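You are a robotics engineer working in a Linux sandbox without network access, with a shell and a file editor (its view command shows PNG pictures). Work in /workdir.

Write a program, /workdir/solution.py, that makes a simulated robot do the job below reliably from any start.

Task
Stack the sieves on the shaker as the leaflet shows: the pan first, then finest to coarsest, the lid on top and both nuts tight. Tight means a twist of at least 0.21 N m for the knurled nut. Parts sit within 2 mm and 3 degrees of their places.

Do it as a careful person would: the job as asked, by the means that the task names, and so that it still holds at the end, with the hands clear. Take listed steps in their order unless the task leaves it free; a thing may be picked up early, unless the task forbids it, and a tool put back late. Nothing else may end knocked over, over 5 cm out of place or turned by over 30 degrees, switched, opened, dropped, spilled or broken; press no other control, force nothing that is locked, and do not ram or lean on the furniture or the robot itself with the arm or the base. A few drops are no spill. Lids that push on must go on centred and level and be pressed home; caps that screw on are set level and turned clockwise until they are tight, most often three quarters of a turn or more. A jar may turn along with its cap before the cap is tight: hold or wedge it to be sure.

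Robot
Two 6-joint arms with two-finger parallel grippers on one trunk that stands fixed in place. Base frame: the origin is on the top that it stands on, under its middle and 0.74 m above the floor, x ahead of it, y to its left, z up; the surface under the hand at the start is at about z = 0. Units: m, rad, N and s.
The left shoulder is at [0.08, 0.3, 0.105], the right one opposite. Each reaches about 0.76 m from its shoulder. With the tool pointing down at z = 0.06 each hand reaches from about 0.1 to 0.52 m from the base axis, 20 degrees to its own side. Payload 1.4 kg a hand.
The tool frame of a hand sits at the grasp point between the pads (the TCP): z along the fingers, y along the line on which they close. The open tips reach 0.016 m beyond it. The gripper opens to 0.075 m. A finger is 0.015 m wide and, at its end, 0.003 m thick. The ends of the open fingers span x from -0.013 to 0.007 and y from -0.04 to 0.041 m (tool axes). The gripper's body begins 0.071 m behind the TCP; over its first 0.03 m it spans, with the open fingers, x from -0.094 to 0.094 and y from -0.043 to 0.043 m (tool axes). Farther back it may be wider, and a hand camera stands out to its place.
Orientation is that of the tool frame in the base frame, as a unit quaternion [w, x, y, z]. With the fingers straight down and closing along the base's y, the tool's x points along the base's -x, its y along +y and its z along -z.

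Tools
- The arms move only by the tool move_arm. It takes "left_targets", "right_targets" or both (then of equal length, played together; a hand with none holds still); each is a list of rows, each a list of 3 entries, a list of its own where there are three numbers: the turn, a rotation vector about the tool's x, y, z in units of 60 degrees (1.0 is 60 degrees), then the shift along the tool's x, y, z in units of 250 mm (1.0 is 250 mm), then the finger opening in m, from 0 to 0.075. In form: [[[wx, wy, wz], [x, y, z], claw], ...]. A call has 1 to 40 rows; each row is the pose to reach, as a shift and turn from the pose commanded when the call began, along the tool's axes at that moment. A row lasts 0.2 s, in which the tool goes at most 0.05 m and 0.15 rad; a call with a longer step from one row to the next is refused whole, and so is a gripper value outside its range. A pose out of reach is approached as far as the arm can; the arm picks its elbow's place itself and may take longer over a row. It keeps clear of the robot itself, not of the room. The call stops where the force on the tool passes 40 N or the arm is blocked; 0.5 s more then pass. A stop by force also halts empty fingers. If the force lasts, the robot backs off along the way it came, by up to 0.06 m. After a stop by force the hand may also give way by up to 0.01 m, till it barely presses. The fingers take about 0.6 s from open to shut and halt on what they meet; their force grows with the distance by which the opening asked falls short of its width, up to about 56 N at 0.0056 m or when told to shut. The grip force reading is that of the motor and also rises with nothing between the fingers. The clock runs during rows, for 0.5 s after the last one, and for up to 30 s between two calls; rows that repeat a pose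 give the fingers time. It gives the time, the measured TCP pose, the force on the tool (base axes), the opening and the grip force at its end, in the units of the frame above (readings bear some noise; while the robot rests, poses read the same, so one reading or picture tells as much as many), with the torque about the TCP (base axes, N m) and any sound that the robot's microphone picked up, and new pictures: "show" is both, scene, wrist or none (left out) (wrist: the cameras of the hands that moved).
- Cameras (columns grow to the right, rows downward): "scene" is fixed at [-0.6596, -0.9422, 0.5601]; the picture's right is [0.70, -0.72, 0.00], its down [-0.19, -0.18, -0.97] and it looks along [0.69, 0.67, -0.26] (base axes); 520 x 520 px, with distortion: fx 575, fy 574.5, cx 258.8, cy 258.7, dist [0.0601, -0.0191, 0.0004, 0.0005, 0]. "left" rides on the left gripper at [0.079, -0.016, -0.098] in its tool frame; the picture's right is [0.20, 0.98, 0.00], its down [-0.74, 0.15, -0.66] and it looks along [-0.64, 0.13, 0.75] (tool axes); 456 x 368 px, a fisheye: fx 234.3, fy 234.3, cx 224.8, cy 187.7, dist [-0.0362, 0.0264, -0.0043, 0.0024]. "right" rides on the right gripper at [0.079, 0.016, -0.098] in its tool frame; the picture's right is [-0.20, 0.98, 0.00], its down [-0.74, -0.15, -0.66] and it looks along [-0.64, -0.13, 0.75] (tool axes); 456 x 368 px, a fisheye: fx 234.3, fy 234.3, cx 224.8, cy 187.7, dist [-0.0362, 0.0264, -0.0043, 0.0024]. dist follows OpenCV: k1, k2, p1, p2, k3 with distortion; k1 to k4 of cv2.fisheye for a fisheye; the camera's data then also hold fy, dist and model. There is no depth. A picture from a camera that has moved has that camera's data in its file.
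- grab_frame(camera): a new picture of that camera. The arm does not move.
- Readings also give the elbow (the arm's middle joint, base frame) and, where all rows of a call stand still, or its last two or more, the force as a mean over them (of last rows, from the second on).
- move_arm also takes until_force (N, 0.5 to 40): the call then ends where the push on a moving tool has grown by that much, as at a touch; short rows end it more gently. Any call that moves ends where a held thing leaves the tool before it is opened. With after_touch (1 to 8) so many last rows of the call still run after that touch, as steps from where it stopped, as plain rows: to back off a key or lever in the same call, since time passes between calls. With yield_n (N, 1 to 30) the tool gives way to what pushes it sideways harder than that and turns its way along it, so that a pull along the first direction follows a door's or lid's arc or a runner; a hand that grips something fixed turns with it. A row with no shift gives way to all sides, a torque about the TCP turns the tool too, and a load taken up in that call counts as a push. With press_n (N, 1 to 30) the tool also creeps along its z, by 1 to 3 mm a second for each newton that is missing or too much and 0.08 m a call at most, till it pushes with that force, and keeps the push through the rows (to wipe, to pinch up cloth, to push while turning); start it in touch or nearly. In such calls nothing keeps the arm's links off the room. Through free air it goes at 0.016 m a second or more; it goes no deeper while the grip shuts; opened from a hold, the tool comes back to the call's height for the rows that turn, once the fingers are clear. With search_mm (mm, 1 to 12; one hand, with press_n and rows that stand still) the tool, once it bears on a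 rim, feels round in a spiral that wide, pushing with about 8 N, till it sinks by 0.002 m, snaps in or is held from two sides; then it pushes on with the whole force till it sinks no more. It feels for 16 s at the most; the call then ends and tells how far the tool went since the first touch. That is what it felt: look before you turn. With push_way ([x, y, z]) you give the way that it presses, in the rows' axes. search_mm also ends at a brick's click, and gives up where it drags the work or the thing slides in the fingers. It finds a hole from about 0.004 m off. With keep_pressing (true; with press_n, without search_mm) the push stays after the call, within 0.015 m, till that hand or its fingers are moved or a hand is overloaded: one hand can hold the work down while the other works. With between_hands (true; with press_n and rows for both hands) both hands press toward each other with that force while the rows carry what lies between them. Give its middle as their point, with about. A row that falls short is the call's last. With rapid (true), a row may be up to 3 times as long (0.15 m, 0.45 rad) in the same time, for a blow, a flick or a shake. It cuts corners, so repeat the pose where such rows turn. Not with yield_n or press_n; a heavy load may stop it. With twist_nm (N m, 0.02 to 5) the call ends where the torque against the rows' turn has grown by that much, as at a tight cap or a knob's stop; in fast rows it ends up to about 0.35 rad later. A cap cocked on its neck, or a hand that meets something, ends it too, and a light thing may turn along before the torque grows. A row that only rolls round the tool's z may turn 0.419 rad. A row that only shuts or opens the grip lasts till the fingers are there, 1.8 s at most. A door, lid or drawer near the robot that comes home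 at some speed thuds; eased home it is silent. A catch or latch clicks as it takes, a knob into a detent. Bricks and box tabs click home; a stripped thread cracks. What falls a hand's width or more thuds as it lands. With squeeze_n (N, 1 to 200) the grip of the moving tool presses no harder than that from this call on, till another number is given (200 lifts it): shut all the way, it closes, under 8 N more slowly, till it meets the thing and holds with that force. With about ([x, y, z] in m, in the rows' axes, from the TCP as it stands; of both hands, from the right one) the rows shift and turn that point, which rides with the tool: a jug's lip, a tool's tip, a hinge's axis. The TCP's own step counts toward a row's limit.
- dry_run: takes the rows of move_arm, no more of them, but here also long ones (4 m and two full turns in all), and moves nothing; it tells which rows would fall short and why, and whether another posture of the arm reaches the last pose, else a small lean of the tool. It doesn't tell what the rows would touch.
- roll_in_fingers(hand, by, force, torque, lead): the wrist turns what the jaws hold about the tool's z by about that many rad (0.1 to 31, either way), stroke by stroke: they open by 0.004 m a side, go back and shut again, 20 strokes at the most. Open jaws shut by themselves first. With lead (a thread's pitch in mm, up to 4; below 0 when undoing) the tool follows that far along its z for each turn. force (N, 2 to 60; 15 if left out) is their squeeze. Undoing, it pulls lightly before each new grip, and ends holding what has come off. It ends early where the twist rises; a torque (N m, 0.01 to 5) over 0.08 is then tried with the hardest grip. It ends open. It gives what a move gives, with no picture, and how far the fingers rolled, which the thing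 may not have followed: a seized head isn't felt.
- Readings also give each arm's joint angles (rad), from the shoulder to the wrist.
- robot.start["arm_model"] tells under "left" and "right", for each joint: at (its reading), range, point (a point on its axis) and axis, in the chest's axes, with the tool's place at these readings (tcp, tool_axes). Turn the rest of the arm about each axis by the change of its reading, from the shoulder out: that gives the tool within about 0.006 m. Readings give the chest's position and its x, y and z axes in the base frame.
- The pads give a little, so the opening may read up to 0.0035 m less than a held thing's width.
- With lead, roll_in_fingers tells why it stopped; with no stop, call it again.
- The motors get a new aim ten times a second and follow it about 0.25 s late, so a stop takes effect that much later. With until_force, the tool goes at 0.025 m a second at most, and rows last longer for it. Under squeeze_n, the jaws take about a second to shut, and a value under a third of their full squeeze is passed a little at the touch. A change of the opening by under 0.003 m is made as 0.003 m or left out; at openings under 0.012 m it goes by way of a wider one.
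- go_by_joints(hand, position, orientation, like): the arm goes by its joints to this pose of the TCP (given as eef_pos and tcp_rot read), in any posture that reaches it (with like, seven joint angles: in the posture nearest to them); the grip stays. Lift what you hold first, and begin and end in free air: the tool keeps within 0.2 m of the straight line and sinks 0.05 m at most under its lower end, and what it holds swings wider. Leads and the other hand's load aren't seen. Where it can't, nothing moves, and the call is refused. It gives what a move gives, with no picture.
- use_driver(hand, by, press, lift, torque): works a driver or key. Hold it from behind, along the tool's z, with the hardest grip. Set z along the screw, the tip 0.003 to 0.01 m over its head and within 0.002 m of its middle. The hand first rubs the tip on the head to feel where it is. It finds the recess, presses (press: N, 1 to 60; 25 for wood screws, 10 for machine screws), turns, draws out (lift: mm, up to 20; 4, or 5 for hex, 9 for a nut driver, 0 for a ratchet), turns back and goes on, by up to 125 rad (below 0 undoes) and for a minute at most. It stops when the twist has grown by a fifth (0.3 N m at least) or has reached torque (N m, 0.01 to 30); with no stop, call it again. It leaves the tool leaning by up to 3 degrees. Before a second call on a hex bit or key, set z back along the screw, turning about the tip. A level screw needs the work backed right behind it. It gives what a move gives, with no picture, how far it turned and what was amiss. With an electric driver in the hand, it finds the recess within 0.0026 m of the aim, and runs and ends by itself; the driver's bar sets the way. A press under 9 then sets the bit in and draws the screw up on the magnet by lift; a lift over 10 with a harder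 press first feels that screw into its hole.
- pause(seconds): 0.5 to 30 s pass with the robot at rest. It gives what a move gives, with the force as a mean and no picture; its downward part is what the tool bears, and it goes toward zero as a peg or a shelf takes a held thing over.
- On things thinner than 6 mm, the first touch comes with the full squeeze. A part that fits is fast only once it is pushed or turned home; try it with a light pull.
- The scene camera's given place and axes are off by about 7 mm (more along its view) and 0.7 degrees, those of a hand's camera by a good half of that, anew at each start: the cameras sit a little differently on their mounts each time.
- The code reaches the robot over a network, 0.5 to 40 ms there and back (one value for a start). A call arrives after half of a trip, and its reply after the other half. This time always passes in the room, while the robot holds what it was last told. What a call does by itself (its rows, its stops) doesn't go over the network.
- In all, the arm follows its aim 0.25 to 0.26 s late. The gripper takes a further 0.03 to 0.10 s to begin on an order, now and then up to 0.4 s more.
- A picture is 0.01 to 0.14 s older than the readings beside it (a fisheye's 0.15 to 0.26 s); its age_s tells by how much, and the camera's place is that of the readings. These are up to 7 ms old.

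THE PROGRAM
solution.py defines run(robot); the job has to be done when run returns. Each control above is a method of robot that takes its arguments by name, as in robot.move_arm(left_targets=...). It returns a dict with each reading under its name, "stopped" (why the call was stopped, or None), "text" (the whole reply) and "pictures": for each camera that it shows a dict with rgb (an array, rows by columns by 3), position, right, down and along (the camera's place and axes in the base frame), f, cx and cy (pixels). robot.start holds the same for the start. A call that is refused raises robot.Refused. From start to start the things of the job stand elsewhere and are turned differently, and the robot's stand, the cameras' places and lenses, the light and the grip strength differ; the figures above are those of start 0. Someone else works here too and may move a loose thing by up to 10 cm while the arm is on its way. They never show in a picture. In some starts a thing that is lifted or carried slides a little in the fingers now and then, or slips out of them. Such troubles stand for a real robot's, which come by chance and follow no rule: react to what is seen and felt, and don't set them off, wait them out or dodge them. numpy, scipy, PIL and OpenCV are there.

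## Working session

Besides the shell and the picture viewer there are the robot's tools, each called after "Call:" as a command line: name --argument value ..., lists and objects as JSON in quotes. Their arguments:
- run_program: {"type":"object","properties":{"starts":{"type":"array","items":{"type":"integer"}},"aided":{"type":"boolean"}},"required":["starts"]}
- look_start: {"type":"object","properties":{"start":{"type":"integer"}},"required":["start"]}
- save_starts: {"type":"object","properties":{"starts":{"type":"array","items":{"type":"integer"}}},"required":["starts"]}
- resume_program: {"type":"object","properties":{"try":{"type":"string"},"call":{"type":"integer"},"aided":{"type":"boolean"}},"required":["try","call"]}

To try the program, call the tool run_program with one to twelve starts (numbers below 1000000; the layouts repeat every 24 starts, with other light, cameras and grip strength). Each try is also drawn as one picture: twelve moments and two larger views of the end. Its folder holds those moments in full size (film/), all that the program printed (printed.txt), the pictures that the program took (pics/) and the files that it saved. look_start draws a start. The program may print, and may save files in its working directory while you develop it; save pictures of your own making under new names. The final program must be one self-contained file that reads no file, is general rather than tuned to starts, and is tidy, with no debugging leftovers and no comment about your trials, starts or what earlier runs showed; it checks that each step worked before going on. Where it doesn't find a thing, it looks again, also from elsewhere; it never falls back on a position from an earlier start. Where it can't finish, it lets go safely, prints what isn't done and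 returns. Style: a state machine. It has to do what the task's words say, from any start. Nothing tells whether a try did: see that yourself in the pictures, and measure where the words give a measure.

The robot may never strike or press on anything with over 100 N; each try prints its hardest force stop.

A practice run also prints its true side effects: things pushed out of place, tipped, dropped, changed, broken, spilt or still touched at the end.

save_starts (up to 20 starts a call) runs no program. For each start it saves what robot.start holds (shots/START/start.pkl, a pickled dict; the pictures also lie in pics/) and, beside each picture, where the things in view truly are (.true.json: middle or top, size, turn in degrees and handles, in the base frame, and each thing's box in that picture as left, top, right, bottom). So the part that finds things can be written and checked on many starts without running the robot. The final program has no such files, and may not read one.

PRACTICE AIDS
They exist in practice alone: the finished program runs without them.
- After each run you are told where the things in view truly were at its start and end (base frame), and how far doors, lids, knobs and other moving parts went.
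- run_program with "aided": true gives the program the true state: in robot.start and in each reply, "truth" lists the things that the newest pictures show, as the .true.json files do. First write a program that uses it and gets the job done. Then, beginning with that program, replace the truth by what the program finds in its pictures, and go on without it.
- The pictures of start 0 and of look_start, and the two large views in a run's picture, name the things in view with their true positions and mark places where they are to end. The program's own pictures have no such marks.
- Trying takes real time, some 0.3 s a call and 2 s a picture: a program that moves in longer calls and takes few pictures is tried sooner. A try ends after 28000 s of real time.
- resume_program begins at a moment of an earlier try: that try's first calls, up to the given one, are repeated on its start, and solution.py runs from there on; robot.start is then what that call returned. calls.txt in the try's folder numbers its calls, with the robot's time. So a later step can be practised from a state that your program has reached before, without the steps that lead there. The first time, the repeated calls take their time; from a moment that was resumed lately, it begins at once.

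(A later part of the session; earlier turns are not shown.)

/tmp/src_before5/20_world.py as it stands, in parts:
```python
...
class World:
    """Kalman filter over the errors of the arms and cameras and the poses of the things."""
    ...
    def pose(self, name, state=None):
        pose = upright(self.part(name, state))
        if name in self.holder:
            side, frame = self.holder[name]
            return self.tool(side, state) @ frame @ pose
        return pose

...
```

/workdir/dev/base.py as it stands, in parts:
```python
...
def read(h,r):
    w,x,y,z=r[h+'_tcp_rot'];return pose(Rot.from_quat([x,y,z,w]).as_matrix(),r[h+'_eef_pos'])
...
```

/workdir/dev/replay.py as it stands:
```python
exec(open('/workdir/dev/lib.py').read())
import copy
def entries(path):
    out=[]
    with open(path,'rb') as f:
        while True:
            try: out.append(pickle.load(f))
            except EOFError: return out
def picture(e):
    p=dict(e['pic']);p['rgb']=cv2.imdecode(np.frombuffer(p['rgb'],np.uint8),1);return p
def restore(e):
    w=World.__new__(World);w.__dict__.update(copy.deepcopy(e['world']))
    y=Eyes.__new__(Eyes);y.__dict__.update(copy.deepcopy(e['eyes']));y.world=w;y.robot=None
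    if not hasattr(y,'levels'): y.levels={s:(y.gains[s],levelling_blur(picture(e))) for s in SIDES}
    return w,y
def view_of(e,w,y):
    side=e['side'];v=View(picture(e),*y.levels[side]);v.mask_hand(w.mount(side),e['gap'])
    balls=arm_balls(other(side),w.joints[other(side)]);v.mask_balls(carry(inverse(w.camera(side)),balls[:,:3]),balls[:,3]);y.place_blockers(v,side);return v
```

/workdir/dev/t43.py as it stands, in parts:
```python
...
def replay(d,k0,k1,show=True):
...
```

```bash
cd /workdir; cat dev/src/40_space.py dev/src/60_plans.py
```

```text
# ------------------------------------------------------------------ keeping clear

FINGER_BALLS = np.array(  # x, y from the pad, z, radius
    [(x, 0.001, 0.012, 0.004) for x in (-0.009, 0.003)]
    + [(x, 0.002, 0.001, 0.006) for x in (-0.013, 0.002)]
    + [(x, 0.004, -0.014, 0.008) for x in (-0.022, -0.011, 0.001)]
    + [(x, 0.008, -0.032, 0.011) for x in (-0.040, -0.021, -0.002)]
    + [(x, 0.012, -0.055, 0.014) for x in (-0.070, -0.048, -0.026, -0.005)])
BODY_BALLS = np.array(
    [(x, y, -0.081, 0.017) for x in (-0.078, -0.054, -0.030, -0.006) for y in (-0.028, 0, 0.028)]
    + [(-0.044, 0, z, 0.04) for z in (-0.11, -0.14, -0.17)]
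    + [(x, 0, -0.105 - (0.08 - x) * 0.3, 0.012) for x in (0.01, 0.03, 0.05)])
LINK_BALLS = (np.array([(0, 0, z, 0.04) for z in np.linspace(0.05, UPPER_ARM, 5)]),
              np.array([(x, 0, FOREARM[1], 0.037) for x in np.linspace(0, FOREARM[0], 6)]),
              np.array([(0, 0, -0.037, 0.04), (0.045, 0, -0.06, 0.038), (0.076, 0, -WRIST_DROP, 0.035)]))
# Upright cylinders (x, y, radius, bottom, top) round the mast and the arms' bases: as they are, and as the robot shuns them.
BODY = [(-0.01, 0, 0.06, 0, 1)] + [(0.06, y * sign, 0.045, 0, top) for sign in (1, -1)
                                   for y, top in ((0.3, 0.14), (0.24, 0.005), (0.36, 0.005))]
SHUNNED = [(0.011, 0, 0.04, 0, 0.085)] + [(0.06, y * sign, radius, 0, top) for sign in (1, -1)
                                          for y, radius, top in ((0.3, 0.072, 0.112), (0.216, 0.042, 0.055), (0.384, 0.042, 0.055))]


def post_gap(posts, points):
    """The distance of points from the nearest of some upright cylinders."""
    x, y, z = np.moveaxis(points.astype(np.float32), -1, 0)
    near = np.full_like(x, 9)
    for px, py, radius, bottom, top in np.float32(posts):
        aside, above = np.hypot(x - px, y - py) - radius, np.maximum(z - top, bottom - z)
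        inside = np.minimum(np.maximum(aside, above), 0)
        near = np.minimum(near, np.hypot(np.maximum(aside, 0), np.maximum(above, 0)) + inside)
    return near


def hand_balls(side, opening):
    finger = FINGER_BALLS + [0, opening / 2, 0, 0]
    camera = [*camera_mount(side)[:3, 3] + [0.002, 0, -0.003], 0.019]
    return np.vstack([finger, finger * [1, -1, 1, 1], BODY_BALLS, camera])


def arm_balls(side, q):
    """A coarse cover of a whole arm in the base frame."""
    sets = LINK_BALLS + (np.array([(-0.02, 0, -0.03, 0.06), (-0.02, 0, -0.11, 0.08), (0.08, 0, -0.1, 0.03)]),)
    return np.vstack([np.c_[carry(frame, balls[:, :3]), balls[:, 3]] for frame, balls in zip(link_frames(side, q), sets)])


def part_balls(name):
    if name in NUTS:
        return np.array([[0, 0, 0.009, 0.014]])
    angles = np.arange(24) * np.pi / 12
    levels = (0.008,) if name == 'lid' else (0.008, 0.026)
    balls = [(0.045 * np.cos(a), 0.045 * np.sin(a), z, 0.008) for a in angles for z in levels]
    if name == 'lid':
        balls += [(x, 0, 0.014, 0.013) for x in (-ROD_Y, ROD_Y)]
    return np.array(balls)


class Space:
    """What one arm has to keep clear of, given the poses of the things and the other arm's joints."""

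    def __init__(self, world, side, poses, other_joints=None, floor=0.04):
        self.world, self.side = world, side
        self.floor = floor  # things may have been moved, so the arms travel above them all
        self.shaker = poses.get('shaker')
        self.posts = list(BODY)
        for name, pose in poses.items():
            for x, y, radius, bottom, top in solids(name):
                foot = carry(pose, [(x, y, 0)])[0]
                slant = radius * np.sin(lean_of(pose))
                self.posts.append((foot[0], foot[1], radius, foot[2] + bottom - slant, foot[2] + top + slant))
        joints = world.joints[other(side)] if other_joints is None else other_joints
        self.other = arm_balls(other(side), joints) + [0, 0, 0, 0.02]
        # Nothing is known of the room beyond the parts, so the arm stays inside a fence round them.
        self.fence_rows = np.linspace(-0.8, 0.8, 81)
        self.fence_x = np.max([np.full(81, 0.51)] + [x + 0.085 - (np.abs(self.fence_rows - y) - 0.1).clip(0)
                                                     for x, y in world.sites], 0)
        self.fence_y = 0.5 if self.shaker is None else max(self.shaker[1, 3] + 0.66, 0.45)

    def gap(self, centres, radii):
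        """Least clearance of balls (..., n, 3) from the surroundings."""
        x, y, z = np.moveaxis(centres.astype(np.float32), -1, 0)
        ahead = np.interp(y, self.fence_rows, self.fence_x) + 0.35 * z - x
        near = np.min([self.fence_y - y, 0.94 * ahead, z - self.floor, post_gap(self.posts, centres)], 0)
        if self.shaker is not None:
            local = carry(inverse(self.shaker), centres)
            for half_x, half_y, top in ((PLATE_X, PLATE_Y, PLATE_TOP), (0.069, 0.096, 0.03)):
                out = np.stack([np.abs(local[..., 0]) - half_x, np.abs(local[..., 1]) - half_y, z - top], -1)
                near = np.minimum(near, length(np.maximum(out, 0)) + np.minimum(out.max(-1), 0))
        for bx, by, bz, radius in self.other:
            near = np.minimum(near, np.sqrt((x - bx) ** 2 + (y - by) ** 2 + (z - bz) ** 2) - radius)
        return (near - radii).min(-1)

    def clearance(self, tools, opening, load=None):
        """Least clearance at each tool pose; -1 where the arm cannot take it. load is (name, pose in the tool)."""
        q = self.world.joints_for(self.side, tools)
        able = joint_room(q) > 0.04
        result = np.full(len(tools), -1.0)
        if not able.any():
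            return result
        frames = link_frames(self.side, q[able])
        links = [carry(frame, balls[:, :3]) for frame, balls in zip(frames, LINK_BALLS)]
        balls = hand_balls(self.side, opening)
        body = (post_gap(SHUNNED, carry(frames[-1], balls[:, :3])) - balls[:, 3]).min(1)
        if load is not None:
            held = part_balls(load[0])
            balls = np.vstack([balls, np.c_[carry(load[1], held[:, :3]), held[:, 3]]])
        own = (length(carry(frames[-1], balls[:, :3])[:, :, None] - links[0][:, None]) - balls[:, 3, None]).min((1, 2)) - 0.046
        radii = np.concatenate([balls[:, 3], LINK_BALLS[1][:, 3], LINK_BALLS[2][:, 3]])
        room = self.gap(np.concatenate([carry(tools[able], balls[:, :3])] + links[1:], 1), radii)
        result[able] = np.min([body, own, room], 0)
        return result

    def route(self, start, goal, opening, load=None):
        """Stances on a short way from start to goal with as much clearance as can be had, or None."""
        rng = np.random.default_rng(0)
        ends = np.array([start, goal])
        ends_free = self.clearance(stance_pose(ends), opening, load)

        def advance(origin, aim):
            """The farthest stance on the straight way to the aim that can be got to; near the ends less room will do."""
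            stances = np.linspace(origin, aim, int(stride(origin, aim) / 0.008) + 2)
            need = np.minimum((ends_free.clip(0) - 0.002 + 0.2 * stride(stances[:, None], ends)).min(1), margin)
            if ends_free[0] < 0:
                need[stride(stances, start) < 0.03] = ends_free[0] - 0.002
            blocked = np.flatnonzero(self.clearance(stance_pose(stances[1:]), opening, load) < need[1:])
            return aim if not len(blocked) else stances[blocked[0] - 1] if blocked[0] > 1 else origin

        def grow(tree, aim):
            branch = min(tree, key=lambda stances: stride(stances[-1], aim))
            tree.append(branch + [advance(branch[-1], aim)])
            return tree[-1][-1]

        for margin in (0.025, 0.014, 0.005):
            if advance(start, goal) is goal:
                return ends
            trees = [[start]], [[goal]]
            for round_ in range(300):
                aim = start + rng.uniform(-0.2, 1.2, 5).clip(0, 1) * (goal - start)
                aim += rng.normal(0, (0.08, 0.08, 0.06, 0.35, 0.06 if load else 0.2)) * min(0.4 + round_ / 60, 1.6)
                tip = grow(trees[round_ % 2], aim)
                if grow(trees[1 - round_ % 2], tip) is tip:
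                    return shortened(trees[0][-1] + trees[1][-1][::-1], lambda a, b: advance(a, b) is b)
        return None


def stride(first, second):
    """The distance between stances."""
    return length((first - second) * (1, 1, 1, 0.12, 0.15))


def shortened(stances, is_free):
    """A route with its corners cut, first from the one end and then from the other."""
    for _ in range(2):
        points = [stances[0]] + [point for a, b in zip(stances, stances[1:]) for point in np.linspace(a, b, 5)[1:]]
        stances, here = points[:1], 0
        while here < len(points) - 1:
            here = next(k for k in range(len(points) - 1, here, -1) if k == here + 1 or is_free(points[here], points[k]))
            stances.append(points[here])
        stances.reverse()
    return np.array(stances)


# ------------------------------------------------------------------ how to hold a part

HEADINGS = np.arange(72) * np.pi / 36 - np.pi
LIFT = 0.07  # height over its grasp from which a part on the table is approached, and to which it is raised
HOVER = 0.006  # height over the mouth of its seat at which a part is lined up
ROOMY, CRAMPED = 0.55, 0.25  # ease of a plan that is taken at once, and of one that is not taken at all


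@dataclass
class Handling:
    tilts: tuple  # of the fingers; the best comes first
    walls: tuple  # on which side of the part's middle the fingers may close
    opening: float  # of the fingers as they come down
    release: float  # of the fingers as they leave
    width: float  # what the fingers read with the part between them
    squeeze: float
    weight: float
    entry: float  # height over its seat at which the part begins to be guided
    front: float  # how far in front of its seat the straight way in begins


RING_HANDLING = Handling((0.62, 0.78, 0.47, 0.3, 0.1, -0.2), (1, -1), 0.028, 0.018, 0.0026, 200, 1.6, 0.007, 0.07)
LID_HANDLING = Handling((0.72, 0.84, 0.6, 0.45, 0.2, -0.1), (0,), 0.045, 0.045, 0.0251, 200, 3.1, 0.038, 0.05)
NUT_HANDLING = Handling((0.6, 0.7, 0.47, 0.3, 0.1, -0.2), (0,), 0.048, 0.045, 0.027, 30, 0.5, 0.0145, 0.03)


def handling(name):
    return NUT_HANDLING if name in NUTS else LID_HANDLING if name == 'lid' else RING_HANDLING


def grasp_pose(name, tilt, wall):
    """The tool in the frame of a part, at heading 0: rings are held by the wall, the lid by its knob."""
    if name in RINGS:
        return stance_pose([-0.002 - 0.003 * tilt, wall * 0.050, 0.0305, 0, tilt])
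    height, pad = (0.028, (0, 0, 0.008)) if name == 'lid' else (0.0115, (0.001, 0, 0.010))
    return stance_pose([0, 0, height, 0, tilt]) @ shift(-np.array(pad))


def holding(pose, heading, grasp):
    """The tool pose(s) for a grasp of a part at this pose."""
    return pose @ turn(Z, heading - yaw_of(pose)) @ grasp


def seat_in_shaker(name, rod=0):
    if name in RINGS:
        return rise(PAN_SEAT + RING_PITCH * RINGS.index(name))
    return rise(LID_SEAT) @ turn(Z, np.pi / 2) if name == 'lid' else shift([0, rod * ROD_Y, THREAD_START])


def way_in(name):
    """Offsets from its seat, in the shaker's axes, through which a part comes in."""
    how = handling(name)
    return np.array([(-how.front, 0, how.entry + 0.021), (0, 0, how.entry + 0.021), (0, 0, how.entry + HOVER)])


def way_up(pose):
    """Offsets through which a part is approached and raised, on the table or on the shaker."""
    return np.outer((0, 0.03, LIFT) if pose[2, 3] < 0.03 else (0.012, 0.025, 0.04), UP)


@dataclass
class Plan:
    name: str
    side: str
    grasp: np.ndarray
    heading: float  # of the hand as it takes the part
    place_heading: float
    ease: float  # 1 with ample clearance and room in the joints, 0 with none
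    rod: int = 0  # the rod that a nut goes on
    spot: np.ndarray = None  # where on the table the part is put down on the way, to be taken anew


class Planner:
    """Weighs all grasps of one part; idle holds the joints of each arm while the other one works."""

    def __init__(self, world, name, idle, ignore=()):
        self.world, self.name, self.how = world, name, handling(name)
        self.things = world.standing([name, *ignore])
        self.grasps = [(side, tilt, wall) for side in SIDES for tilt in self.how.tilts for wall in self.how.walls]
        self.spaces = {side: Space(world, side, self.things, idle[other(side)], floor=-1) for side in SIDES}

    def ease(self, side, tools, opening):
        """The least ease along ways of tool poses (way, step, 4, 4)."""
        room = joint_room(self.world.joints_for(side, tools)).min(1)
        ease = np.minimum(room / 0.3, 1)
        able = ease > 0.15
        if able.any():
            clear = self.spaces[side].clearance(tools[able].reshape(-1, 4, 4), opening)
            ease[able] = np.minimum(ease[able], clear.reshape(able.sum(), -1).min(1) / 0.025)
        return ease

    def rate(self, pose, offsets):
        """The ease of each grasp at each heading, for a part at this pose."""
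        return np.array([self.ease(side, shift(offsets) @ holding(pose, HEADINGS, grasp_pose(self.name, tilt, wall))[:, None],
                                   self.how.opening) for side, tilt, wall in self.grasps])

    def rate_seat(self, rod):
        shaker = self.things['shaker']
        offsets = np.vstack([way_in(self.name), (0, 0, 0.014), (0, 0, 0.04)]) @ shaker[:3, :3].T
        return self.rate(shaker @ seat_in_shaker(self.name, rod), offsets)

    def pair(self, take, put):
        """For each turn of the part on the way: the best merit, its ease, and its grasp and heading."""
        count = len(HEADINGS)
        smooth_take, smooth_put = (sum(np.roll(ease.clip(0), k, 1) for k in range(-4, 5)) / 9 for ease in (take, put))
        turned = (np.arange(count)[:, None] + np.arange(count)) % count
        ease = np.minimum(take[:, :, None], put[:, turned])
        odd_tilt = np.array([abs(tilt - self.how.tilts[0]) for _, tilt, _ in self.grasps])
        merit = ease + 0.15 * (smooth_take[:, :, None] + smooth_put[:, turned]) - 0.4 * odd_tilt[:, None, None]
        merit = np.where(ease > CRAMPED, merit, ease - 1).reshape(-1, count)
        best = merit.argmax(0)
        return merit[best, np.arange(count)], ease.reshape(-1, count)[best, np.arange(count)], *np.divmod(best, count)

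    def plan(self, pairing, turn_by, **where):
        _, ease, grasp, heading = (column[turn_by] for column in pairing)
        side, tilt, wall = self.grasps[grasp]
        return Plan(self.name, side, grasp_pose(self.name, tilt, wall), HEADINGS[heading],
                    HEADINGS[(heading + turn_by) % len(HEADINGS)], ease, **where)

    def free_spots(self, near):
        """Bare places in the middle of the table, nearest first."""
        spots = grid(np.arange(0.14, 0.43, 0.04), np.arange(-0.4, 0.41, 0.04))
        spots = spots[np.abs(spots[:, 1] - self.things['shaker'][1, 3]) < 0.45]
        radius = ROD_Y + BUSH_R if self.name == 'lid' else footprint(self.name)
        space = Space(self.world, 'left', self.things, floor=-1)
        space.other = []
        spots = spots[space.gap(np.c_[spots, np.full(len(spots), 0.02)][:, None], radius) > 0.03]
        return spots[np.argsort(length(spots - near))]

    def best(self, rods=(0,)):
        """The best way to get the part to its seat, or else to a spot from where it can get there; None if there is none."""
        pose, shaker = self.world.pose(self.name), self.things['shaker']
        count = len(HEADINGS)
        left_to_turn = wrap(yaw_of(shaker @ seat_in_shaker('lid')) - yaw_of(pose) - (HEADINGS + np.pi), np.pi)
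        wrong_turn = 9 * (np.abs(left_to_turn) > np.pi / count) * (self.name == 'lid')
        take, seats, plans = self.rate(pose, way_up(pose)), {rod: self.rate_seat(rod) for rod in rods}, []
        for rod, seat in seats.items():
            pairing = self.pair(take, seat)
            turn_by = (pairing[0] - wrong_turn).argmax()
            plans.append((pairing[0][turn_by] + 0.25, self.plan(pairing, turn_by, rod=rod)))
        middle = (pose[:2, 3] + shaker[:2, 3]) / 2
        for spot in self.free_spots(middle)[:40] if max(plan.ease for _, plan in plans) < ROOMY else ():
            there = shift([*spot, 0])
            rating = self.rate(there, way_up(there))
            first, second = self.pair(take, rating), self.pair(rating, np.max(list(seats.values()), 0))
            merit = np.minimum(first[0][:, None], second[0]) - wrong_turn[(np.arange(count)[:, None] + np.arange(count)) % count]
            turn_by, then_by = np.unravel_index((merit + 0.01 * (first[0][:, None] + second[0])).argmax(), merit.shape)
            plan = self.plan(first, turn_by, spot=spot)
            plan.ease = min(plan.ease, second[1][then_by])
            plans.append((merit[turn_by, then_by], plan))
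            if plan.ease > 0.8:
                break
        plan = max(plans, key=lambda entry: entry[0])[1]
        return plan if plan.ease > CRAMPED else None

    def aside(self, held):
        """A plan to put down the part that is held by another plan; None if there is no room."""
        for spot in self.free_spots(self.world.pose(self.name)[:2, 3]):
            there = shift([*spot, 0])
            ease = self.ease(held.side, shift(way_up(there)) @ holding(there, HEADINGS, held.grasp)[:, None], self.how.opening)
            if ease.max() > ROOMY:
                best = (ease - 0.1 * np.abs(HEADINGS - bearing(held.side, spot))).argmax()
                return Plan(self.name, held.side, held.grasp, held.heading, HEADINGS[best], ease[best], spot=spot)
        return None

    def strokes(self):
        """The longest clockwise stroke with which a hand can turn a nut on its rod; None if there is none."""
        rating = self.rate(self.world.pose(self.name), np.outer((-0.006, 0.03), UP))
        odd_tilt = np.array([abs(tilt - self.how.tilts[0]) for _, tilt, _ in self.grasps])
        for steps in range(18, 5, -2):
            ease = np.min([np.roll(rating, k, 1) for k in range(steps + 1)], 0)
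            smooth = np.mean([np.roll(ease.clip(0), k, 1) for k in range(-3, 4)], 0)
            merit = np.where(ease > 0.5, ease + smooth - 0.4 * odd_tilt[:, None], -1)
            grasp, first = np.unravel_index(merit.argmax(), merit.shape)
            if merit[grasp, first] > 0:
                side, tilt, _ = self.grasps[grasp]
                pose = stance_pose([0, 0, 0.011, 0, tilt]) @ shift([0.001, 0, -0.008])
                return Plan(self.name, side, pose, HEADINGS[first], HEADINGS[first] - steps * np.pi / 36, ease[grasp, first])
        return None
```

```bash
cd /workdir; cat dev/src/50_arm.py dev/logger.py dev/make.sh dev/t45.py; ls runs/025_start38; tail -40 runs/025_start38/notes.txt
```

```text
# ------------------------------------------------------------------ moving a soft arm

STIFFNESS = np.array([80, 80, 80, 10, 10, 10])  # of the joints, N m per rad
DROOP = np.radians([0, 0.1, 0.18, 0.15, 0, 0.07])  # how far the joints of a bare arm rest from their command
SHAKE = np.array([1, 1, -1, 1, -1, 1])  # joints shaken with these signs keep the hand nearly still


class Setback(Exception):
    """A step did not go as planned; the state machine decides how to go on."""


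def read_joints(reply, side):
    angles, sign = reply[side + '_joint angles'], SIDES[side]
    return np.array([-sign * angles[0], angles[1], angles[3], angles[4], sign * (angles[5] - np.pi / 2), sign * angles[6]])


def read_pose(reply, side):
    pose = shift(reply[side + '_eef_pos'])
    pose[:3, :3] = Rotation.from_quat(np.roll(reply[side + '_tcp_rot'], -1)).as_matrix()
    return pose


class Arm:
    """Moves one arm to true tool poses, making up for the friction and the sag of its joints."""

    def __init__(self, robot, world, side):
        self.robot, self.world, self.side = robot, world, side
        self.reply = robot.start
        self.opening = 0.075
        self.squeeze = 200
        self.droop = DROOP
        self.weight, self.weight_at = 0.0, np.zeros(3)  # of the load, and where in the tool frame it hangs
        self.command = self.joints  # joint angles that the motors aim at
        self.anchored = False  # whether that is known exactly

    @property
    def joints(self):
        return self.world.joints[self.side]

    @property
    def tool(self):
        return self.world.tool(self.side)

    @property
    def gap(self):
        return self.reply[self.side + '_finger_gap']

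    @property
    def stick(self):
        """How far each joint trails its command through friction."""
        return np.radians([0.45, 0.9 + 0.65 * np.sin(self.joints[1]), 1.15, 1.1, 0.8, 0.75])

    def sag(self, q):
        """How far each joint gives way to gravity."""
        heights = carry(forward(self.side, q + 1e-6 * np.eye(7, 6, -1)), [self.weight_at])[:, 0, 2]
        return self.droop - self.weight * (heights[1:] - heights[0]) / 1e-6 / STIFFNESS

    def take_in(self, reply):
        self.reply = reply
        for side in SIDES:
            self.world.arm_moved(side, read_joints(reply, side))

    def anchor(self):
        """Make the motors aim at a known pose, at which the arm stays as it is."""
        self.command, self.anchored = self.joints - self.sag(self.joints), False
        pose = forward(self.side, self.command)
        with suppress(self.robot.Refused):
            self.take_in(self.robot.go_by_joints(
                hand=self.side, position=pose[:3, 3].tolist(), like=list(self.reply[self.side + '_joint angles']),
                orientation=np.roll(Rotation.from_matrix(pose[:3, :3]).as_quat(), 1).tolist()))
            self.anchored = True

    def play(self, commands, **options):
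        """Send joint commands, one for each row; returns why the arm stopped, or None."""
        if not np.isfinite(commands).all():
            raise Setback('a pose is out of reach')
        steps = [self.command]
        for command in np.clip(commands, JOINT_LOW + 0.003, JOINT_HIGH - 0.003):
            step = step_between(forward(self.side, steps[-1]), forward(self.side, command))
            count = int(max(length(step[:3]) / 0.046, length(step[3:]) / 0.14)) + 1
            steps.extend(np.linspace(steps[-1], command, count + 1)[1:])
        for first in range(1, len(steps), 40):
            chunk = np.array(steps[first:first + 40])
            moves = inverse(forward(self.side, self.command)) @ forward(self.side, chunk)
            rows = [[(step[3:] / (np.pi / 3)).tolist(), (step[:3] / 0.25).tolist(), float(self.opening)]
                    for step in step_between(np.eye(4), moves)]
            self.take_in(self.robot.move_arm(**{self.side + '_targets': rows}, squeeze_n=self.squeeze, **options))
            self.command = chunk[-1]
            if self.reply['stopped']:
                self.command, self.anchored = backward(self.side, read_pose(self.reply, self.side)), False
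                return self.reply['stopped']
            if 'out of reach' in self.reply['text']:
                self.command, self.anchored = self.joints, False
                raise Setback('the arm fell short')
        return None

    def grip(self, opening, squeeze=200):
        self.opening, self.squeeze = opening, squeeze
        self.play([self.command])

    def lead(self, tools, speed):
        """Commands that pass through closely spaced tool poses, leading each joint by its friction."""
        path = np.vstack([self.joints, self.world.joints_for(self.side, tools)[1:]])
        if not np.isfinite(path).all():
            raise Setback('a pose is out of reach')
        poses = forward(self.side, path)
        steps = step_between(poses[:-1], poses[1:])
        way = np.r_[0, np.cumsum(np.maximum(length(steps[:, :3]), 0.25 * length(steps[:, 3:])) + 1e-9)]
        pace = np.minimum(1, 0.4 * np.arange(1, int(way[-1] / (0.2 * speed)) + 4))
        pace = np.minimum(pace, pace[::-1])
        marks = np.cumsum(pace) / pace.sum() * way[-1]
        stick, last, commands = self.stick, self.joints, []
        lead = np.clip((self.command + self.sag(last) - last) / stick, -1, 1)
        for q in np.stack([np.interp(marks, way, column) for column in path.T], 1):
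            lead, last = np.clip(lead + 4 * (q - last) / stick, -1, 1), q
            commands.append(q + 0.8 * lead * stick - self.sag(q))
        return commands

    def swing(self, tools, opening, **options):
        """Set the fingers, then follow tool poses briskly; returns why the arm stopped, or None."""
        self.opening, self.squeeze = opening, 200
        return self.play([self.command] + self.lead(tools, 0.165), **options)

    def sweep(self, tools, speed):
        """Follow tool poses through free air, and come to rest."""
        commands = self.lead(tools, speed)
        if self.play(commands + commands[-1:] * 2):
            raise Setback(self.reply['stopped'])
        miss = step_between(self.tool, tools[-1])
        if length(miss[:3]) > 0.03 or length(miss[3:]) > 0.15:
            self.anchored = False
            raise Setback('the arm did not get where it was sent')

    def move(self, tool, speed=0.08):
        self.sweep(blend(self.tool, tool, 12), speed)

    def travel(self, stances):
        self.droop = DROOP
        self.sweep(stance_pose(np.vstack([np.linspace(a, b, 20) for a, b in zip(stances, stances[1:])])), 0.15)
        if not self.anchored:
            self.anchor()

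    def ease(self, tools, swings=9, force=1.6):
        """Creep through tool poses, shaking the joints free of their friction, and let the shake die away."""
        path = self.world.joints_for(self.side, np.reshape(tools, (-1, 4, 4)))
        sizes = np.r_[np.full(len(path) - 1, 1.3), np.linspace(force if len(path) == 1 else 1.3, 0.65, swings)]
        centres = np.vstack([path] + [path[-1]] * (swings - 1)) - self.sag(path[-1])
        commands = centres + (sizes * (-1) ** np.arange(len(sizes)))[:, None] * SHAKE * self.stick
        if self.play(np.vstack([np.repeat(commands, 2, 0), centres[-1], centres[-1]])):
            raise Setback(self.reply['stopped'])
        return self.joints - path[-1]

    def settle(self, tool, tries=1):
        """Come to rest at a pose in free air, and learn how the joints droop there."""
        for _ in range(tries):
            self.droop = np.clip(self.droop + 0.8 * self.ease(tool), -0.04, 0.04)
            miss = step_between(self.tool, tool)
            if length(miss[:2]) < 0.001 and abs(miss[2]) < 0.002:
                break

    def unload(self, tool):
        """Stay at a pose, and let what is under the held part take over its weight and a little more."""
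        self.weight = -0.5
        self.ease(tool, 4, 1.3)

    def shoulder_angle(self, pose, depth):
        """The turn of the shoulder that lowers a pose by this much."""
        shoulder = link_frames(self.side, self.joints)[0]
        return depth / np.cross(pose[:3, 3] - shoulder[:3, 3], shoulder[:3, Y])[Z]

    def dipped(self, pose, depth):
        shoulder = link_frames(self.side, self.joints)[0]
        return shoulder @ turn(Y, self.shoulder_angle(pose, depth)) @ inverse(shoulder) @ pose

    def dip(self, depth):
        """Lower the hand by the shoulder alone, while friction holds the other joints still."""
        step = np.eye(6)[1] * (self.shoulder_angle(self.tool, depth) + self.stick[1])
        if self.play(self.command + np.outer((0.4, 0.6, 0.8, 1, 1), step)):
            raise Setback(self.reply['stopped'])




# ---- development only
import pickle,copy,time,base64,zlib
np.set_printoptions(precision=4,suppress=True,linewidth=200)
TNAME={'sieve pan':'pan','clamp lid':'lid'};TRUTH=[None];TAG=[''];NOW=[0];JOB=[None];COUNT=[0];CALLS=[0];RESUME=[None]
def dump(f,e):
    with open(f,'ab') as h: pickle.dump(e,h)
def note(*a):
    with open('notes.txt','a') as f: print(f'{NOW[0]:6.1f}',*a,file=f)
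class Counting:
    def __init__(s,r): s.r=r;s.start=r.start;s.Refused=r.Refused
    def __getattr__(s,n):
        f=getattr(s.r,n)
        def g(**k):
            CALLS[0]+=1
            try: return f(**k)
            except s.Refused as e: note('REFUSED',n,str(e)[:200]);raise
        return g
_look=Eyes.look
def look(self,side,gap,wanted=(),picture=None):
    truth=self.robot.start.get('truth')
    if picture is None:
        r=self.robot.grab_frame(camera=side);picture=r['pictures'][side];truth=r.get('truth');NOW[0]=r.get('t') or NOW[0]
    W=copy.deepcopy(self.world.__dict__)
    e=dict(side=side,gap=gap,wanted=list(wanted),truth=truth,t=NOW[0],world=W,eyes={k:copy.deepcopy(v) for k,v in self.__dict__.items() if k not in('robot','world')},tag=TAG[0],
           pic={k:(cv2.imencode('.png',v)[1].tobytes() if k=='rgb' else v) for k,v in picture.items()})
    before=set(self.lost);fits=_look(self,side,gap,wanted,picture);job=JOB[0]
    e['fits']={n:dict(f.__dict__) for n,f in fits.items()};e['after']={n:self.world.pose(n) for n in self.world.known};e['lost']=set(self.lost);e['tool']=self.world.tool(side)
    dump('log.pkl',e);TRUTH[0]=truth;s=''
    if job and job.plan and job.plan.name in self.world.known:
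        n=job.plan.name;P=self.world.pose(n);t=true_thing(n,P[:3,3])
        if TAG[0] in('line_up','lower','centre','let_go','inspect'): a,b,c=job.misfit(P);o=P[:2,3]-job.target()[:2,3];s+=f' | off {1000*o[0]:.1f},{1000*o[1]:.1f} aside {1000*a:.1f} up {1000*b:.1f} lean {np.degrees(c):.1f}'
        if n in NUTS and n in job.seated: s+=f' left {[float(round(1000*job.thread_left(m),1)) for m in NUTS if m in job.seated]} lid lean {np.degrees(lean_of(self.world.pose("lid"))):.1f} z {self.world.pose("lid")[2,3]:.4f}'
        if t: s+=f" | true {np.array(t['centre'])} yaw {t['yaw']} tilt {t.get('tilt')}"
    note(f'look{COUNT[0]}',side[0],' '.join(f'{n[:3]}:{f.score:.2f}/{f.surprise:.0f}' for n,f in fits.items()),('LOST '+str(self.lost-before-set(UNNAMED))) if self.lost-before-set(UNNAMED) else '',s);COUNT[0]+=1
    return fits
Eyes.look=look
def true_thing(name,near):
    c=[t for t in TRUTH[0] or [] if TNAME.get(t['name'],t['name'])==('knurled nut' if name in NUTS else name)]
    return min(c,key=lambda t:length(np.array(t['centre'])-near)) if c else None
_take=Arm.take_in
def take_in(self,reply):
    _take(self,reply);NOW[0]=reply.get('t') or NOW[0];TRUTH[0]=reply.get('truth') or TRUTH[0]
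    dump('replies.pkl',dict({k:v for k,v in reply.items() if k!='pictures'},side=self.side,tag=TAG[0],command=self.command,tool=self.tool,call=CALLS[0]))
    if reply.get('stopped'): note('STOPPED',reply['stopped'],stance_of(self.tool))
    for line in reply['text'].split('\n'):
        if 'sound' in line or 'heard' in line or 'microphone' in line: note('SOUND',line)
Arm.take_in=take_in
_swing=Arm.swing
def swing(arm,tools,opening,**k):
    h0=stance_of(arm.tool)[3];e0=step_between(tools[0],arm.tool)[:3]*1000;st=_swing(arm,tools,opening,**k);job=JOB[0];r=arm.reply;n=job.plan.name
    if opening<.03:
        h=stance_of(arm.tool)[3];t=true_thing(n,job.world.pose(n)[:3,3]);lid=true_thing('lid',np.zeros(3))
        note(' stroke',job.strokes[n],f'gap {arm.gap} gf',r[arm.side+'_grasp_force'],f'turned {np.degrees(h0-h):.0f} left {1000*job.thread_left(n):.1f}',e0.round(1),(step_between(tools[-1],arm.tool)[:3]*1000).round(1),r[arm.side+'_ft_torque'],'STOP' if st else '',t and (t['centre'][2],t['yaw']),lid and (lid['centre'],lid['tilt']))
    return st
Arm.swing=swing
def snapshot(job,state):
    bare=lambda o,*skip:{k:v for k,v in o.__dict__.items() if k not in('robot','world')+skip}
    return dict(call=CALLS[0],t=NOW[0],state=state,job=bare(job,'eyes','arms','arm','plan','wake'),plan=job.plan and job.plan.__dict__,side=job.arm.side,world=job.world.__dict__,eyes=bare(job.eyes),
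                arms={s:dict(bare(a),reply={k:v for k,v in a.reply.items() if k not in('pictures','truth','arm_model')}) for s,a in job.arms.items()})
def traced(name):
    f=getattr(Job,name)
    def g(self):
        JOB[0]=self;TAG[0]=name;p=self.plan
        dump('snaps.pkl',snapshot(self,name))
        note('>',name,f'#{CALLS[0]}',*((p.name,p.side,f'tilt {stance_of(p.grasp)[4]:.2f} h {p.heading:.2f}->{p.place_heading:.2f} ease {p.ease:.2f}',p.rod,p.spot) if name in('approach','reach_nut') else ()))
        try: return f(self)
        except Exception as e: note('EXC',repr(e));raise
    g.__name__=name;setattr(Job,name,g)
def run(robot):
    for n in 'wake draw_back survey find choose approach take lift put_aside carry bring_over set_down line_up lower centre let_go inspect next_nut reach_nut run_down tighten leave_nut review recover retreat finish'.split():
        if hasattr(Job,n): traced(n)
    robot=Counting(robot)
    if RESUME[0] is None: return Job(robot).run()
    S=pickle.loads(zlib.decompress(base64.b64decode(RESUME[0])));CALLS[0]=S['call'];NOW[0]=S['t'];TRUTH[0]=robot.start.get('truth')
    def no_init(self,robot,world): self.robot,self.world=robot,world
    Eyes.__init__=no_init
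    start=robot.start
    robot.start=dict(S['arms'][S['side']]['reply'],**start)
    job=Job(robot);job.__dict__.update(S['job']);job.world.__dict__.update(S['world']);job.eyes.__dict__.update(S['eyes'])
    for s,a in job.arms.items(): a.__dict__.update(S['arms'][s])
    job.arm=job.arms[S['side']];job.plan=S['plan'] and Plan(**S['plan']);job.wake=getattr(job,S['state'])
    note('resumed',start.get('t'),S['t'],[(read_joints(robot.start,s)-job.world.joints[s]) for s in SIDES])
    job.run()
#!/bin/sh
# make.sh [extra files]: concatenate the modules into solution.py
cd /workdir; cat dev/src/*.py "$@" > solution.py; python -m py_compile solution.py && wc -l solution.py
exec(open('/workdir/dev/replay.py').read())
np.set_printoptions(precision=4,suppress=True,linewidth=200)
R=entries('/workdir/runs/021_start15/replies.pkl');S=entries('/workdir/runs/021_start15/snaps.pkl')
for call in (25,27,29,33,81,83,112,114,117,344,346,349,352,355):
    r=[r for r in R if r['call']==call][0]
    s=[s for s in S if s['call']<=call][-1]
    w=World.__new__(World);w.__dict__.update(s['world']);q=read_joints(r,'left');w.joints['left']=q
    qt=q+w.joint_error('left');fr=[shift(w.part(('left','base')))@f for f in link_frames('left',qt)]
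    sh=w.pose('shaker');tops=carry(sh,[(0,-ROD_Y,ROD_TOP),(0,ROD_Y,ROD_TOP)])
    print(call,r['tag'],'clear',Space(w,'left',w.standing()).clearance(fr[3][None],r['left_finger_gap']), 'wrist o',fr[2][:3,3],'centre',carry(fr[3],[WRIST_IN_TOOL])[0])
    if call<300:
        for n,f in zip(('fore','wrist','tool'),fr[1:]): print('    rod top in',n,carry(inverse(f),tops)[0])
    else:
        print('    err',np.degrees(w.joint_error('left')),w.part(('left','base')),'other',np.degrees(w.joints['right']))
        print('    known',{n:w.pose(n)[:3,3].round(3) for n in w.known})
calls.txt
film
film.png
log.pkl
notes.txt
pics
printed.txt
replies.pkl
snaps.pkl
solution.py
 257.1 > lower #100
 265.2 look34 l gre:0.78/1 blu:0.85/1 pan:0.83/5 sec:0.88/1 sha:0.83/7   | off 0.5,-0.5 aside 0.7 up 0.1 lean 0.4 | true [0.369 0.009 0.116] yaw 5.0 tilt 0
 265.2 > centre #104
 265.2 > let_go #104
 271.4 > inspect #107
 271.4 look35 l gre:0.82/0 blu:0.85/0 pan:0.75/4 sha:0.85/8 sec:0.90/1 lid:0.64/1   | off 0.9,-0.7 aside 1.1 up -0.3 lean 0.2 | true [0.369 0.009 0.116] yaw 5.0 tilt 0
 271.4 > choose #108
 271.4 > approach #108 yellow sieve left tilt 0.62 h 0.70->-1.13 ease 0.80 0 None
 278.4 look36 l yel:0.80/1   | true [0.408 0.316 0.017] yaw -150.0 tilt 0
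 278.4 > take #110
 286.9 look37 l yel:0.80/4   | true [0.408 0.316 0.017] yaw -150.0 tilt 0
 295.0 > lift #115
 297.2 STOPPED stopped in row 9 (left hand): the held thing left the tool; the commanded pose is now the measured one [0.446  0.2697 0.1058 0.6985 0.6301]
 297.2 EXC Setback('stopped in row 9 (left hand): the held thing left the tool; the commanded pose is now the measured one')
 297.2 > recover #116
 298.9 > retreat #118
 300.8 look38 l yel:0.84/0   | true [0.437 0.286 0.017] yaw -146.0 tilt 0
 300.8 > choose #120
 300.8 > approach #120 yellow sieve left tilt 0.62 h 0.61->-1.13 ease 0.80 0 None
 304.3 look39 l yel:0.81/3   | true [0.437 0.286 0.017] yaw -146.0 tilt 0
 304.3 > take #122
 312.4 look40 l yel:0.78/3   | true [0.437 0.286 0.017] yaw -146.0 tilt 0
 320.6 > lift #127
 322.9 look41 l yel:0.81/1   | true [0.436 0.286 0.085] yaw -145.0 tilt 1
 322.9 > carry #129
 329.1 look42 l yel:0.78/0 sha:0.85/2 blu:0.84/5 sec:0.90/0 gre:0.77/1   | true [0.295 0.01  0.167] yaw 116.0 tilt 1
 335.8 > bring_over #133
 338.6 > line_up #134
 338.6 look43 l yel:0.79/0 gre:0.83/0 blu:0.85/2 pan:0.72/2 sec:0.91/0 sha:0.81/6 lid:0.61/0   | off -1.1,1.2 aside 1.6 up 31.5 lean 0.3 | true [0.367 0.011 0.173] yaw 116.0 tilt 0
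 350.1 look44 l yel:0.79/0 gre:0.84/0 blu:0.84/3 pan:0.74/0 sec:0.90/0 sha:0.85/6 lid:0.62/0   | off 1.0,1.5 aside 1.8 up 12.9 lean 0.9 | true [0.37  0.011 0.155] yaw 116.0 tilt 1
 355.3 look45 l yel:0.79/0 gre:0.85/1 blu:0.85/3 pan:0.77/0 sec:0.90/0 sha:0.85/3 lid:0.61/0   | off -0.0,1.3 aside 1.2 up 12.8 lean 0.9 | true [0.369 0.011 0.155] yaw 116.0 tilt 1
 355.3 > lower #141
 363.3 look46 l yel:0.80/0 blu:0.86/0 pan:0.76/1 sec:0.88/1 sha:0.84/4 gre:0.85/7 lid:0.67/0   | off -0.0,-0.1 aside 0.1 up 0.6 lean 0.1 | true [0.369 0.01  0.142] yaw 116.0 tilt 0
 363.3 > centre #145
 363.3 > let_go #145
 369.7 > inspect #148
 369.7 look47 l yel:0.83/0 gre:0.85/1 blu:0.85/7 sec:0.89/0 sha:0.83/4 lid:0.76/0   | off 0.8,-0.5 aside 0.9 up 0.0 lean 0.1 | true [0.369 0.01  0.142] yaw 116.0 tilt 0
 369.7 > choose #149
 369.7 > finish #149
 384.5 look48 l red:0.78/3 rin:0.83/0  
```

```bash
cd /workdir; cat dev/replay.py dev/show.py; head -60 runs/025_start38/notes.txt | cut -c1-220; cat > dev/t46.py <<'EOF'
exec(open('/workdir/dev/replay.py').read())
import sys
np.set_printoptions(precision=4,suppress=True,linewidth=200)
S=entries('/workdir/runs/025_start38/snaps.pkl')
for s in S:
    if s['state']=='choose':
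        w=World.__new__(World);w.__dict__.update(s['world'])
        print(s['call'],{n:w.pose(n)[:3,3].round(3).tolist() for n in sorted(w.known)},s['eyes']['lost'])
EOF
python dev/t46.py
```

```text
exec(open('/workdir/dev/lib.py').read())
import copy
def entries(path):
    out=[]
    with open(path,'rb') as f:
        while True:
            try: out.append(pickle.load(f))
            except EOFError: return out
def picture(e):
    p=dict(e['pic']);p['rgb']=cv2.imdecode(np.frombuffer(p['rgb'],np.uint8),1);return p
def restore(e):
    w=World.__new__(World);w.__dict__.update(copy.deepcopy(e['world']))
    y=Eyes.__new__(Eyes);y.__dict__.update(copy.deepcopy(e['eyes']));y.world=w;y.robot=None
    if not hasattr(y,'levels'): y.levels={s:(y.gains[s],levelling_blur(picture(e))) for s in SIDES}
    return w,y
def view_of(e,w,y):
    side=e['side'];v=View(picture(e),*y.levels[side]);v.mask_hand(w.mount(side),e['gap'])
    balls=arm_balls(other(side),w.joints[other(side)]);v.mask_balls(carry(inverse(w.camera(side)),balls[:,:3]),balls[:,3]);y.place_blockers(v,side);return v
# show.py run looks... [box=x0,y0,x1,y1] [sc=2] [cols=2] [raw]
exec(open('/workdir/dev/replay.py').read())
d=sys.argv[1];opt=dict(a.split('=') for a in sys.argv[2:] if '=' in a);ks=[int(a) for a in sys.argv[2:] if a.isdigit()]
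E=entries('/workdir/runs/'+d+'/log.pkl');ims=[];box=tuple(map(int,opt['box'].split(','))) if 'box' in opt else None;sc=int(opt.get('sc',2))
for k in ks:
    e=E[k];w,y=restore(e);v=view_of(e,w,y)
    if 'raw' in sys.argv: ims.append(overlay(v,[],sc,box,text=f"{k} {e['tag']}"))
    if 'rawonly' in sys.argv: ims.append(overlay(v,[],sc,box,text=f"{k} {e['tag']}"));continue
    ims.append(overlay(v,[(n,f['pose'],None) for n,f in e['fits'].items()],sc,box,text=f"{k} {e['side']} "+' '.join(n[:3] for n in e['fits'])))
tile(ims,int(opt.get('cols',2)))
   0.0 > wake #0
   0.0 look0 l yel:0.88/5  
  12.1 look1 r lid:0.66/3 bla:0.72/1  
  20.5 > draw_back #2
  24.1 look2 l yel:0.85/1 bla:0.59/8 sha:0.87/0 fir:0.88/0 red:0.88/0 blu:0.88/0  
  32.3 look3 r lid:0.69/1 sha:0.80/15 bla:0.72/2 sec:0.88/0 pan:0.74/0  
  32.3 > survey #8
  37.5 look4 r pan:0.92/1 lid:0.75/1  
  41.7 look5 l blu:0.84/1 sha:0.84/1 fir:0.89/1 bla:0.72/5 pan:0.91/1 yel:0.86/1 sec:0.85/0 gre:0.87/0  
  41.7 > choose #12
  41.7 > approach #12 pan right tilt 0.62 h 1.05->1.13 ease 1.00 0 None
  49.4 look6 l red:0.78/3 yel:0.84/1   | true [ 0.349 -0.276  0.017] yaw -36.0 tilt 0
  54.6 look7 r pan:0.74/8 lid:0.81/4 gre:0.69/3 blu:0.71/0 sec:0.85/0 bla:0.59/0 sha:0.75/1   | true [ 0.349 -0.276  0.017] yaw -36.0 tilt 0
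  54.6 > take #16
  61.8 look8 r pan:0.72/3 lid:0.81/2 gre:0.66/1 sec:0.81/0 blu:0.59/1 sha:0.65/1 LOST {'black sieve'}  | true [ 0.349 -0.276  0.017] yaw -36.0 tilt 0
  69.3 > lift #21
  71.7 look9 r pan:0.57/1 gre:0.70/0 blu:0.71/0 sha:0.78/5 sec:0.86/0 lid:0.84/0   | true [ 0.348 -0.277  0.084] yaw -37.0 tilt 0
  71.7 > carry #23
  76.4 look10 r pan:0.58/1 blu:0.75/3 red:0.76/3 fir:0.90/0 sha:0.74/4 gre:0.61/1   | true [0.298 0.009 0.091] yaw -32.0 tilt 1
  83.3 > bring_over #27
  86.3 > line_up #28
  86.3 look11 r pan:0.65/0 blu:0.73/2 red:0.79/1 sha:0.81/7 yel:0.83/0 fir:0.89/0   | off -1.6,1.4 aside 2.1 up 29.1 lean 0.3 | true [0.366 0.011 0.094] yaw -32.0 tilt 1
  97.9 look12 r pan:0.68/1 blu:0.77/1 red:0.75/0 sha:0.81/1 yel:0.83/0 fir:0.87/0   | off -0.1,-0.6 aside 0.6 up 12.9 lean 0.9 | true [0.368 0.009 0.077] yaw -32.0 tilt 1
 103.2 look13 r pan:0.68/0 blu:0.77/1 red:0.76/0 sha:0.80/3 yel:0.83/0 fir:0.84/0   | off 0.4,0.6 aside 0.7 up 13.3 lean 0.8 | true [0.369 0.011 0.078] yaw -32.0 tilt 1
 103.2 > lower #35
 111.3 look14 r pan:0.75/0 blu:0.76/1 red:0.77/0 sha:0.89/1 yel:0.87/0 fir:0.86/0   | off -1.4,-0.6 aside 1.6 up 0.0 lean 0.2 | true [0.367 0.01  0.064] yaw -32.0 tilt 0
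 111.3 > centre #39
 117.0 look15 r pan:0.75/0 blu:0.76/3 red:0.77/0 yel:0.89/0 sha:0.89/4 fir:0.83/0   | off -0.5,0.5 aside 0.7 up -0.1 lean 0.2 | true [0.368 0.011 0.064] yaw -32.0 tilt 0
 117.0 > let_go #42
 123.5 > inspect #45
 123.5 look16 r pan:0.82/1 blu:0.79/1 red:0.78/0 yel:0.86/0 sha:0.87/1 fir:0.90/0   | off 0.2,1.1 aside 1.1 up -0.8 lean 0.5 | true [0.368 0.011 0.064] yaw -32.0 tilt 0
 123.5 > choose #46
 123.5 > approach #46 blue sieve left tilt 0.62 h 0.35->-1.13 ease 0.81 0 None
 130.0 look17 r lid:0.75/1   | true [0.199 0.2   0.017] yaw 84.0 tilt 0
 134.2 look18 l blu:0.81/4 pan:0.77/2 red:0.81/0 yel:0.87/0 sha:0.89/2   | true [0.199 0.2   0.017] yaw 84.0 tilt 0
 134.2 > take #50
 142.6 look19 l blu:0.81/2 red:0.80/2 fir:0.88/1 yel:0.75/1 sha:0.72/3 rin:0.81/11   | true [0.199 0.2   0.017] yaw 84.0 tilt 0
 150.8 > lift #55
 153.1 look20 l blu:0.85/0 pan:0.78/1 rin:0.95/0 sha:0.89/1 red:0.82/0   | true [0.199 0.202 0.086] yaw 83.0 tilt 0
 153.1 > carry #57
 157.9 look21 l blu:0.78/0 sha:0.87/4 gre:0.67/5 sec:0.87/1 pan:0.66/1   | true [0.298 0.012 0.117] yaw -2.0 tilt 0
 164.7 > bring_over #61
 167.4 > line_up #62
 167.4 look22 l blu:0.80/0 pan:0.81/1 sec:0.87/1 sha:0.85/3   | off -1.0,-0.7 aside 1.3 up 31.5 lean 0.4 | true [0.367 0.009 0.121] yaw -2.0 tilt 0
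 178.8 look23 l blu:0.80/0 pan:0.88/1 sec:0.88/1 sha:0.84/2   | off 0.9,0.1 aside 0.9 up 11.8 lean 0.7 | true [0.369 0.01  0.101] yaw -1.0 tilt 0
 178.8 > lower #67
 187.2 look24 l blu:0.80/0 sec:0.87/0 sha:0.87/1 pan:0.79/1   | off -0.8,1.3 aside 1.6 up 0.3 lean 0.3 | true [0.368 0.011 0.09 ] yaw -2.0 tilt 0
 187.2 > centre #71
 192.9 look25 l blu:0.78/0 pan:0.79/7 sec:0.86/0 sha:0.85/2   | off -0.1,0.6 aside 0.6 up 0.5 lean 0.2 | true [0.368 0.011 0.09 ] yaw -2.0 tilt 0
 192.9 > let_go #74
 199.1 > inspect #77
 199.1 look26 l blu:0.83/0 pan:0.74/0 sha:0.85/3 sec:0.87/1   | off 0.3,0.3 aside 0.4 up -0.3 lean 0.3 | true [0.368 0.011 0.09 ] yaw -2.0 tilt 0
 199.1 > choose #78
 199.1 > approach #78 green sieve left tilt 0.62 h -1.40->-1.13 ease 0.80 0 None
 203.1 look27 l gre:0.80/4 lid:0.64/1 blu:0.83/0 sec:0.77/0 sha:0.94/0   | true [ 0.19  -0.008  0.017] yaw -10.0 tilt 0
 203.1 > take #80
 211.8 look28 l gre:0.73/1 lid:0.66/1 blu:0.93/0 sec:0.60/0 sha:0.88/0 rin:0.84/0   | true [ 0.19  -0.008  0.017] yaw -10.0 tilt 0
 219.9 > lift #85
 222.2 look29 l gre:0.75/0 blu:0.84/1 sha:0.91/1   | true [ 0.19  -0.008  0.085] yaw -10.0 tilt 1
 222.2 > carry #87
12 {'black sieve': [0.525, 0.039, -0.0], 'blue sieve': [0.204, 0.199, 0.0], 'first nut': [0.159, 0.103, -0.0], 'green sieve': [0.19, -0.01, 0.0], 'lid': [0.518, -0.307, -0.0], 'pan': [0.345, -0.281, 0.0], 'red sieve': [0.2, 0.392, 0.0], 'second nut': [0.294, -0.167, -0.0], 'shaker': [0.369, 0.006, 0.0], 'yellow sieve': [0.414, 0.312, -0.0]} {'ring 6', 'ring 1', 'ring 2', 'ring 4', 'ring 3', 'ring 5'}
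46 {'black sieve': [0.527, 0.038, -0.0], 'blue sieve': [0.205, 0.199, -0.0], 'first nut': [0.16, 0.103, -0.0], 'green sieve': [0.191, -0.01, 0.0], 'lid': [0.52, -0.309, -0.0], 'pan': [0.371, 0.006, 0.047], 'red sieve': [0.201, 0.393, 0.0], 'second nut': [0.295, -0.167, 0.0], 'shaker': [0.371, 0.006, 0.0], 'yellow sieve': [0.416, 0.312, 0.0]} {'ring 6', 'ring 1', 'black sieve', 'ring 2', 'ring 4', 'ring 3', 'ring 5'}
78 {'black sieve': [0.527, 0.037, -0.001], 'blue sieve': [0.37, 0.005, 0.073], 'first nut': [0.16, 0.101, -0.0], 'green sieve': [0.191, -0.011, 0.0], 'lid': [0.52, -0.31, -0.0], 'pan': [0.37, 0.005, 0.047], 'red sieve': [0.201, 0.391, 0.0], 'ring 1': [0.201, 0.391, 0.0], 'second nut': [0.295, -0.169, 0.0], 'shaker': [0.37, 0.004, 0.0], 'yellow sieve': [0.416, 0.31, 0.0]} {'ring 6', 'black sieve', 'ring 2', 'ring 4', 'ring 3', 'ring 5'}
108 {'black sieve': [0.526, 0.036, -0.0], 'blue sieve': [0.37, 0.004, 0.073], 'first nut': [0.16, 0.101, 0.0], 'green sieve': [0.371, 0.004, 0.099], 'lid': [0.52, -0.31, -0.0], 'pan': [0.37, 0.005, 0.047], 'red sieve': [0.201, 0.391, 0.0], 'ring 1': [0.201, 0.391, 0.0], 'second nut': [0.294, -0.169, 0.0], 'shaker': [0.37, 0.004, 0.0], 'yellow sieve': [0.416, 0.31, 0.0]} {'ring 6', 'black sieve', 'ring 2', 'ring 4', 'ring 3', 'ring 5'}
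120 {'black sieve': [0.527, 0.036, -0.0], 'blue sieve': [0.371, 0.004, 0.073], 'first nut': [0.16, 0.101, 0.0], 'green sieve': [0.371, 0.004, 0.099], 'lid': [0.52, -0.31, -0.0], 'pan': [0.37, 0.004, 0.047], 'red sieve': [0.201, 0.391, 0.0], 'ring 1': [0.201, 0.391, 0.0], 'second nut': [0.294, -0.169, 0.0], 'shaker': [0.37, 0.004, 0.0], 'yellow sieve': [0.444, 0.281, 0.0]} {'ring 6', 'black sieve', 'ring 2', 'ring 4', 'ring 3', 'ring 5'}
149 {'black sieve': [0.527, 0.036, -0.001], 'blue sieve': [0.371, 0.004, 0.073], 'first nut': [0.16, 0.101, 0.0], 'green sieve': [0.371, 0.004, 0.099], 'lid': [0.52, -0.31, -0.0], 'pan': [0.37, 0.004, 0.047], 'red sieve': [0.201, 0.391, 0.0], 'ring 1': [0.201, 0.391, 0.0], 'second nut': [0.295, -0.169, 0.0], 'shaker': [0.37, 0.004, 0.0], 'yellow sieve': [0.371, 0.004, 0.125]} {'ring 6', 'black sieve', 'ring 2', 'ring 4', 'ring 3', 'ring 5'}
```

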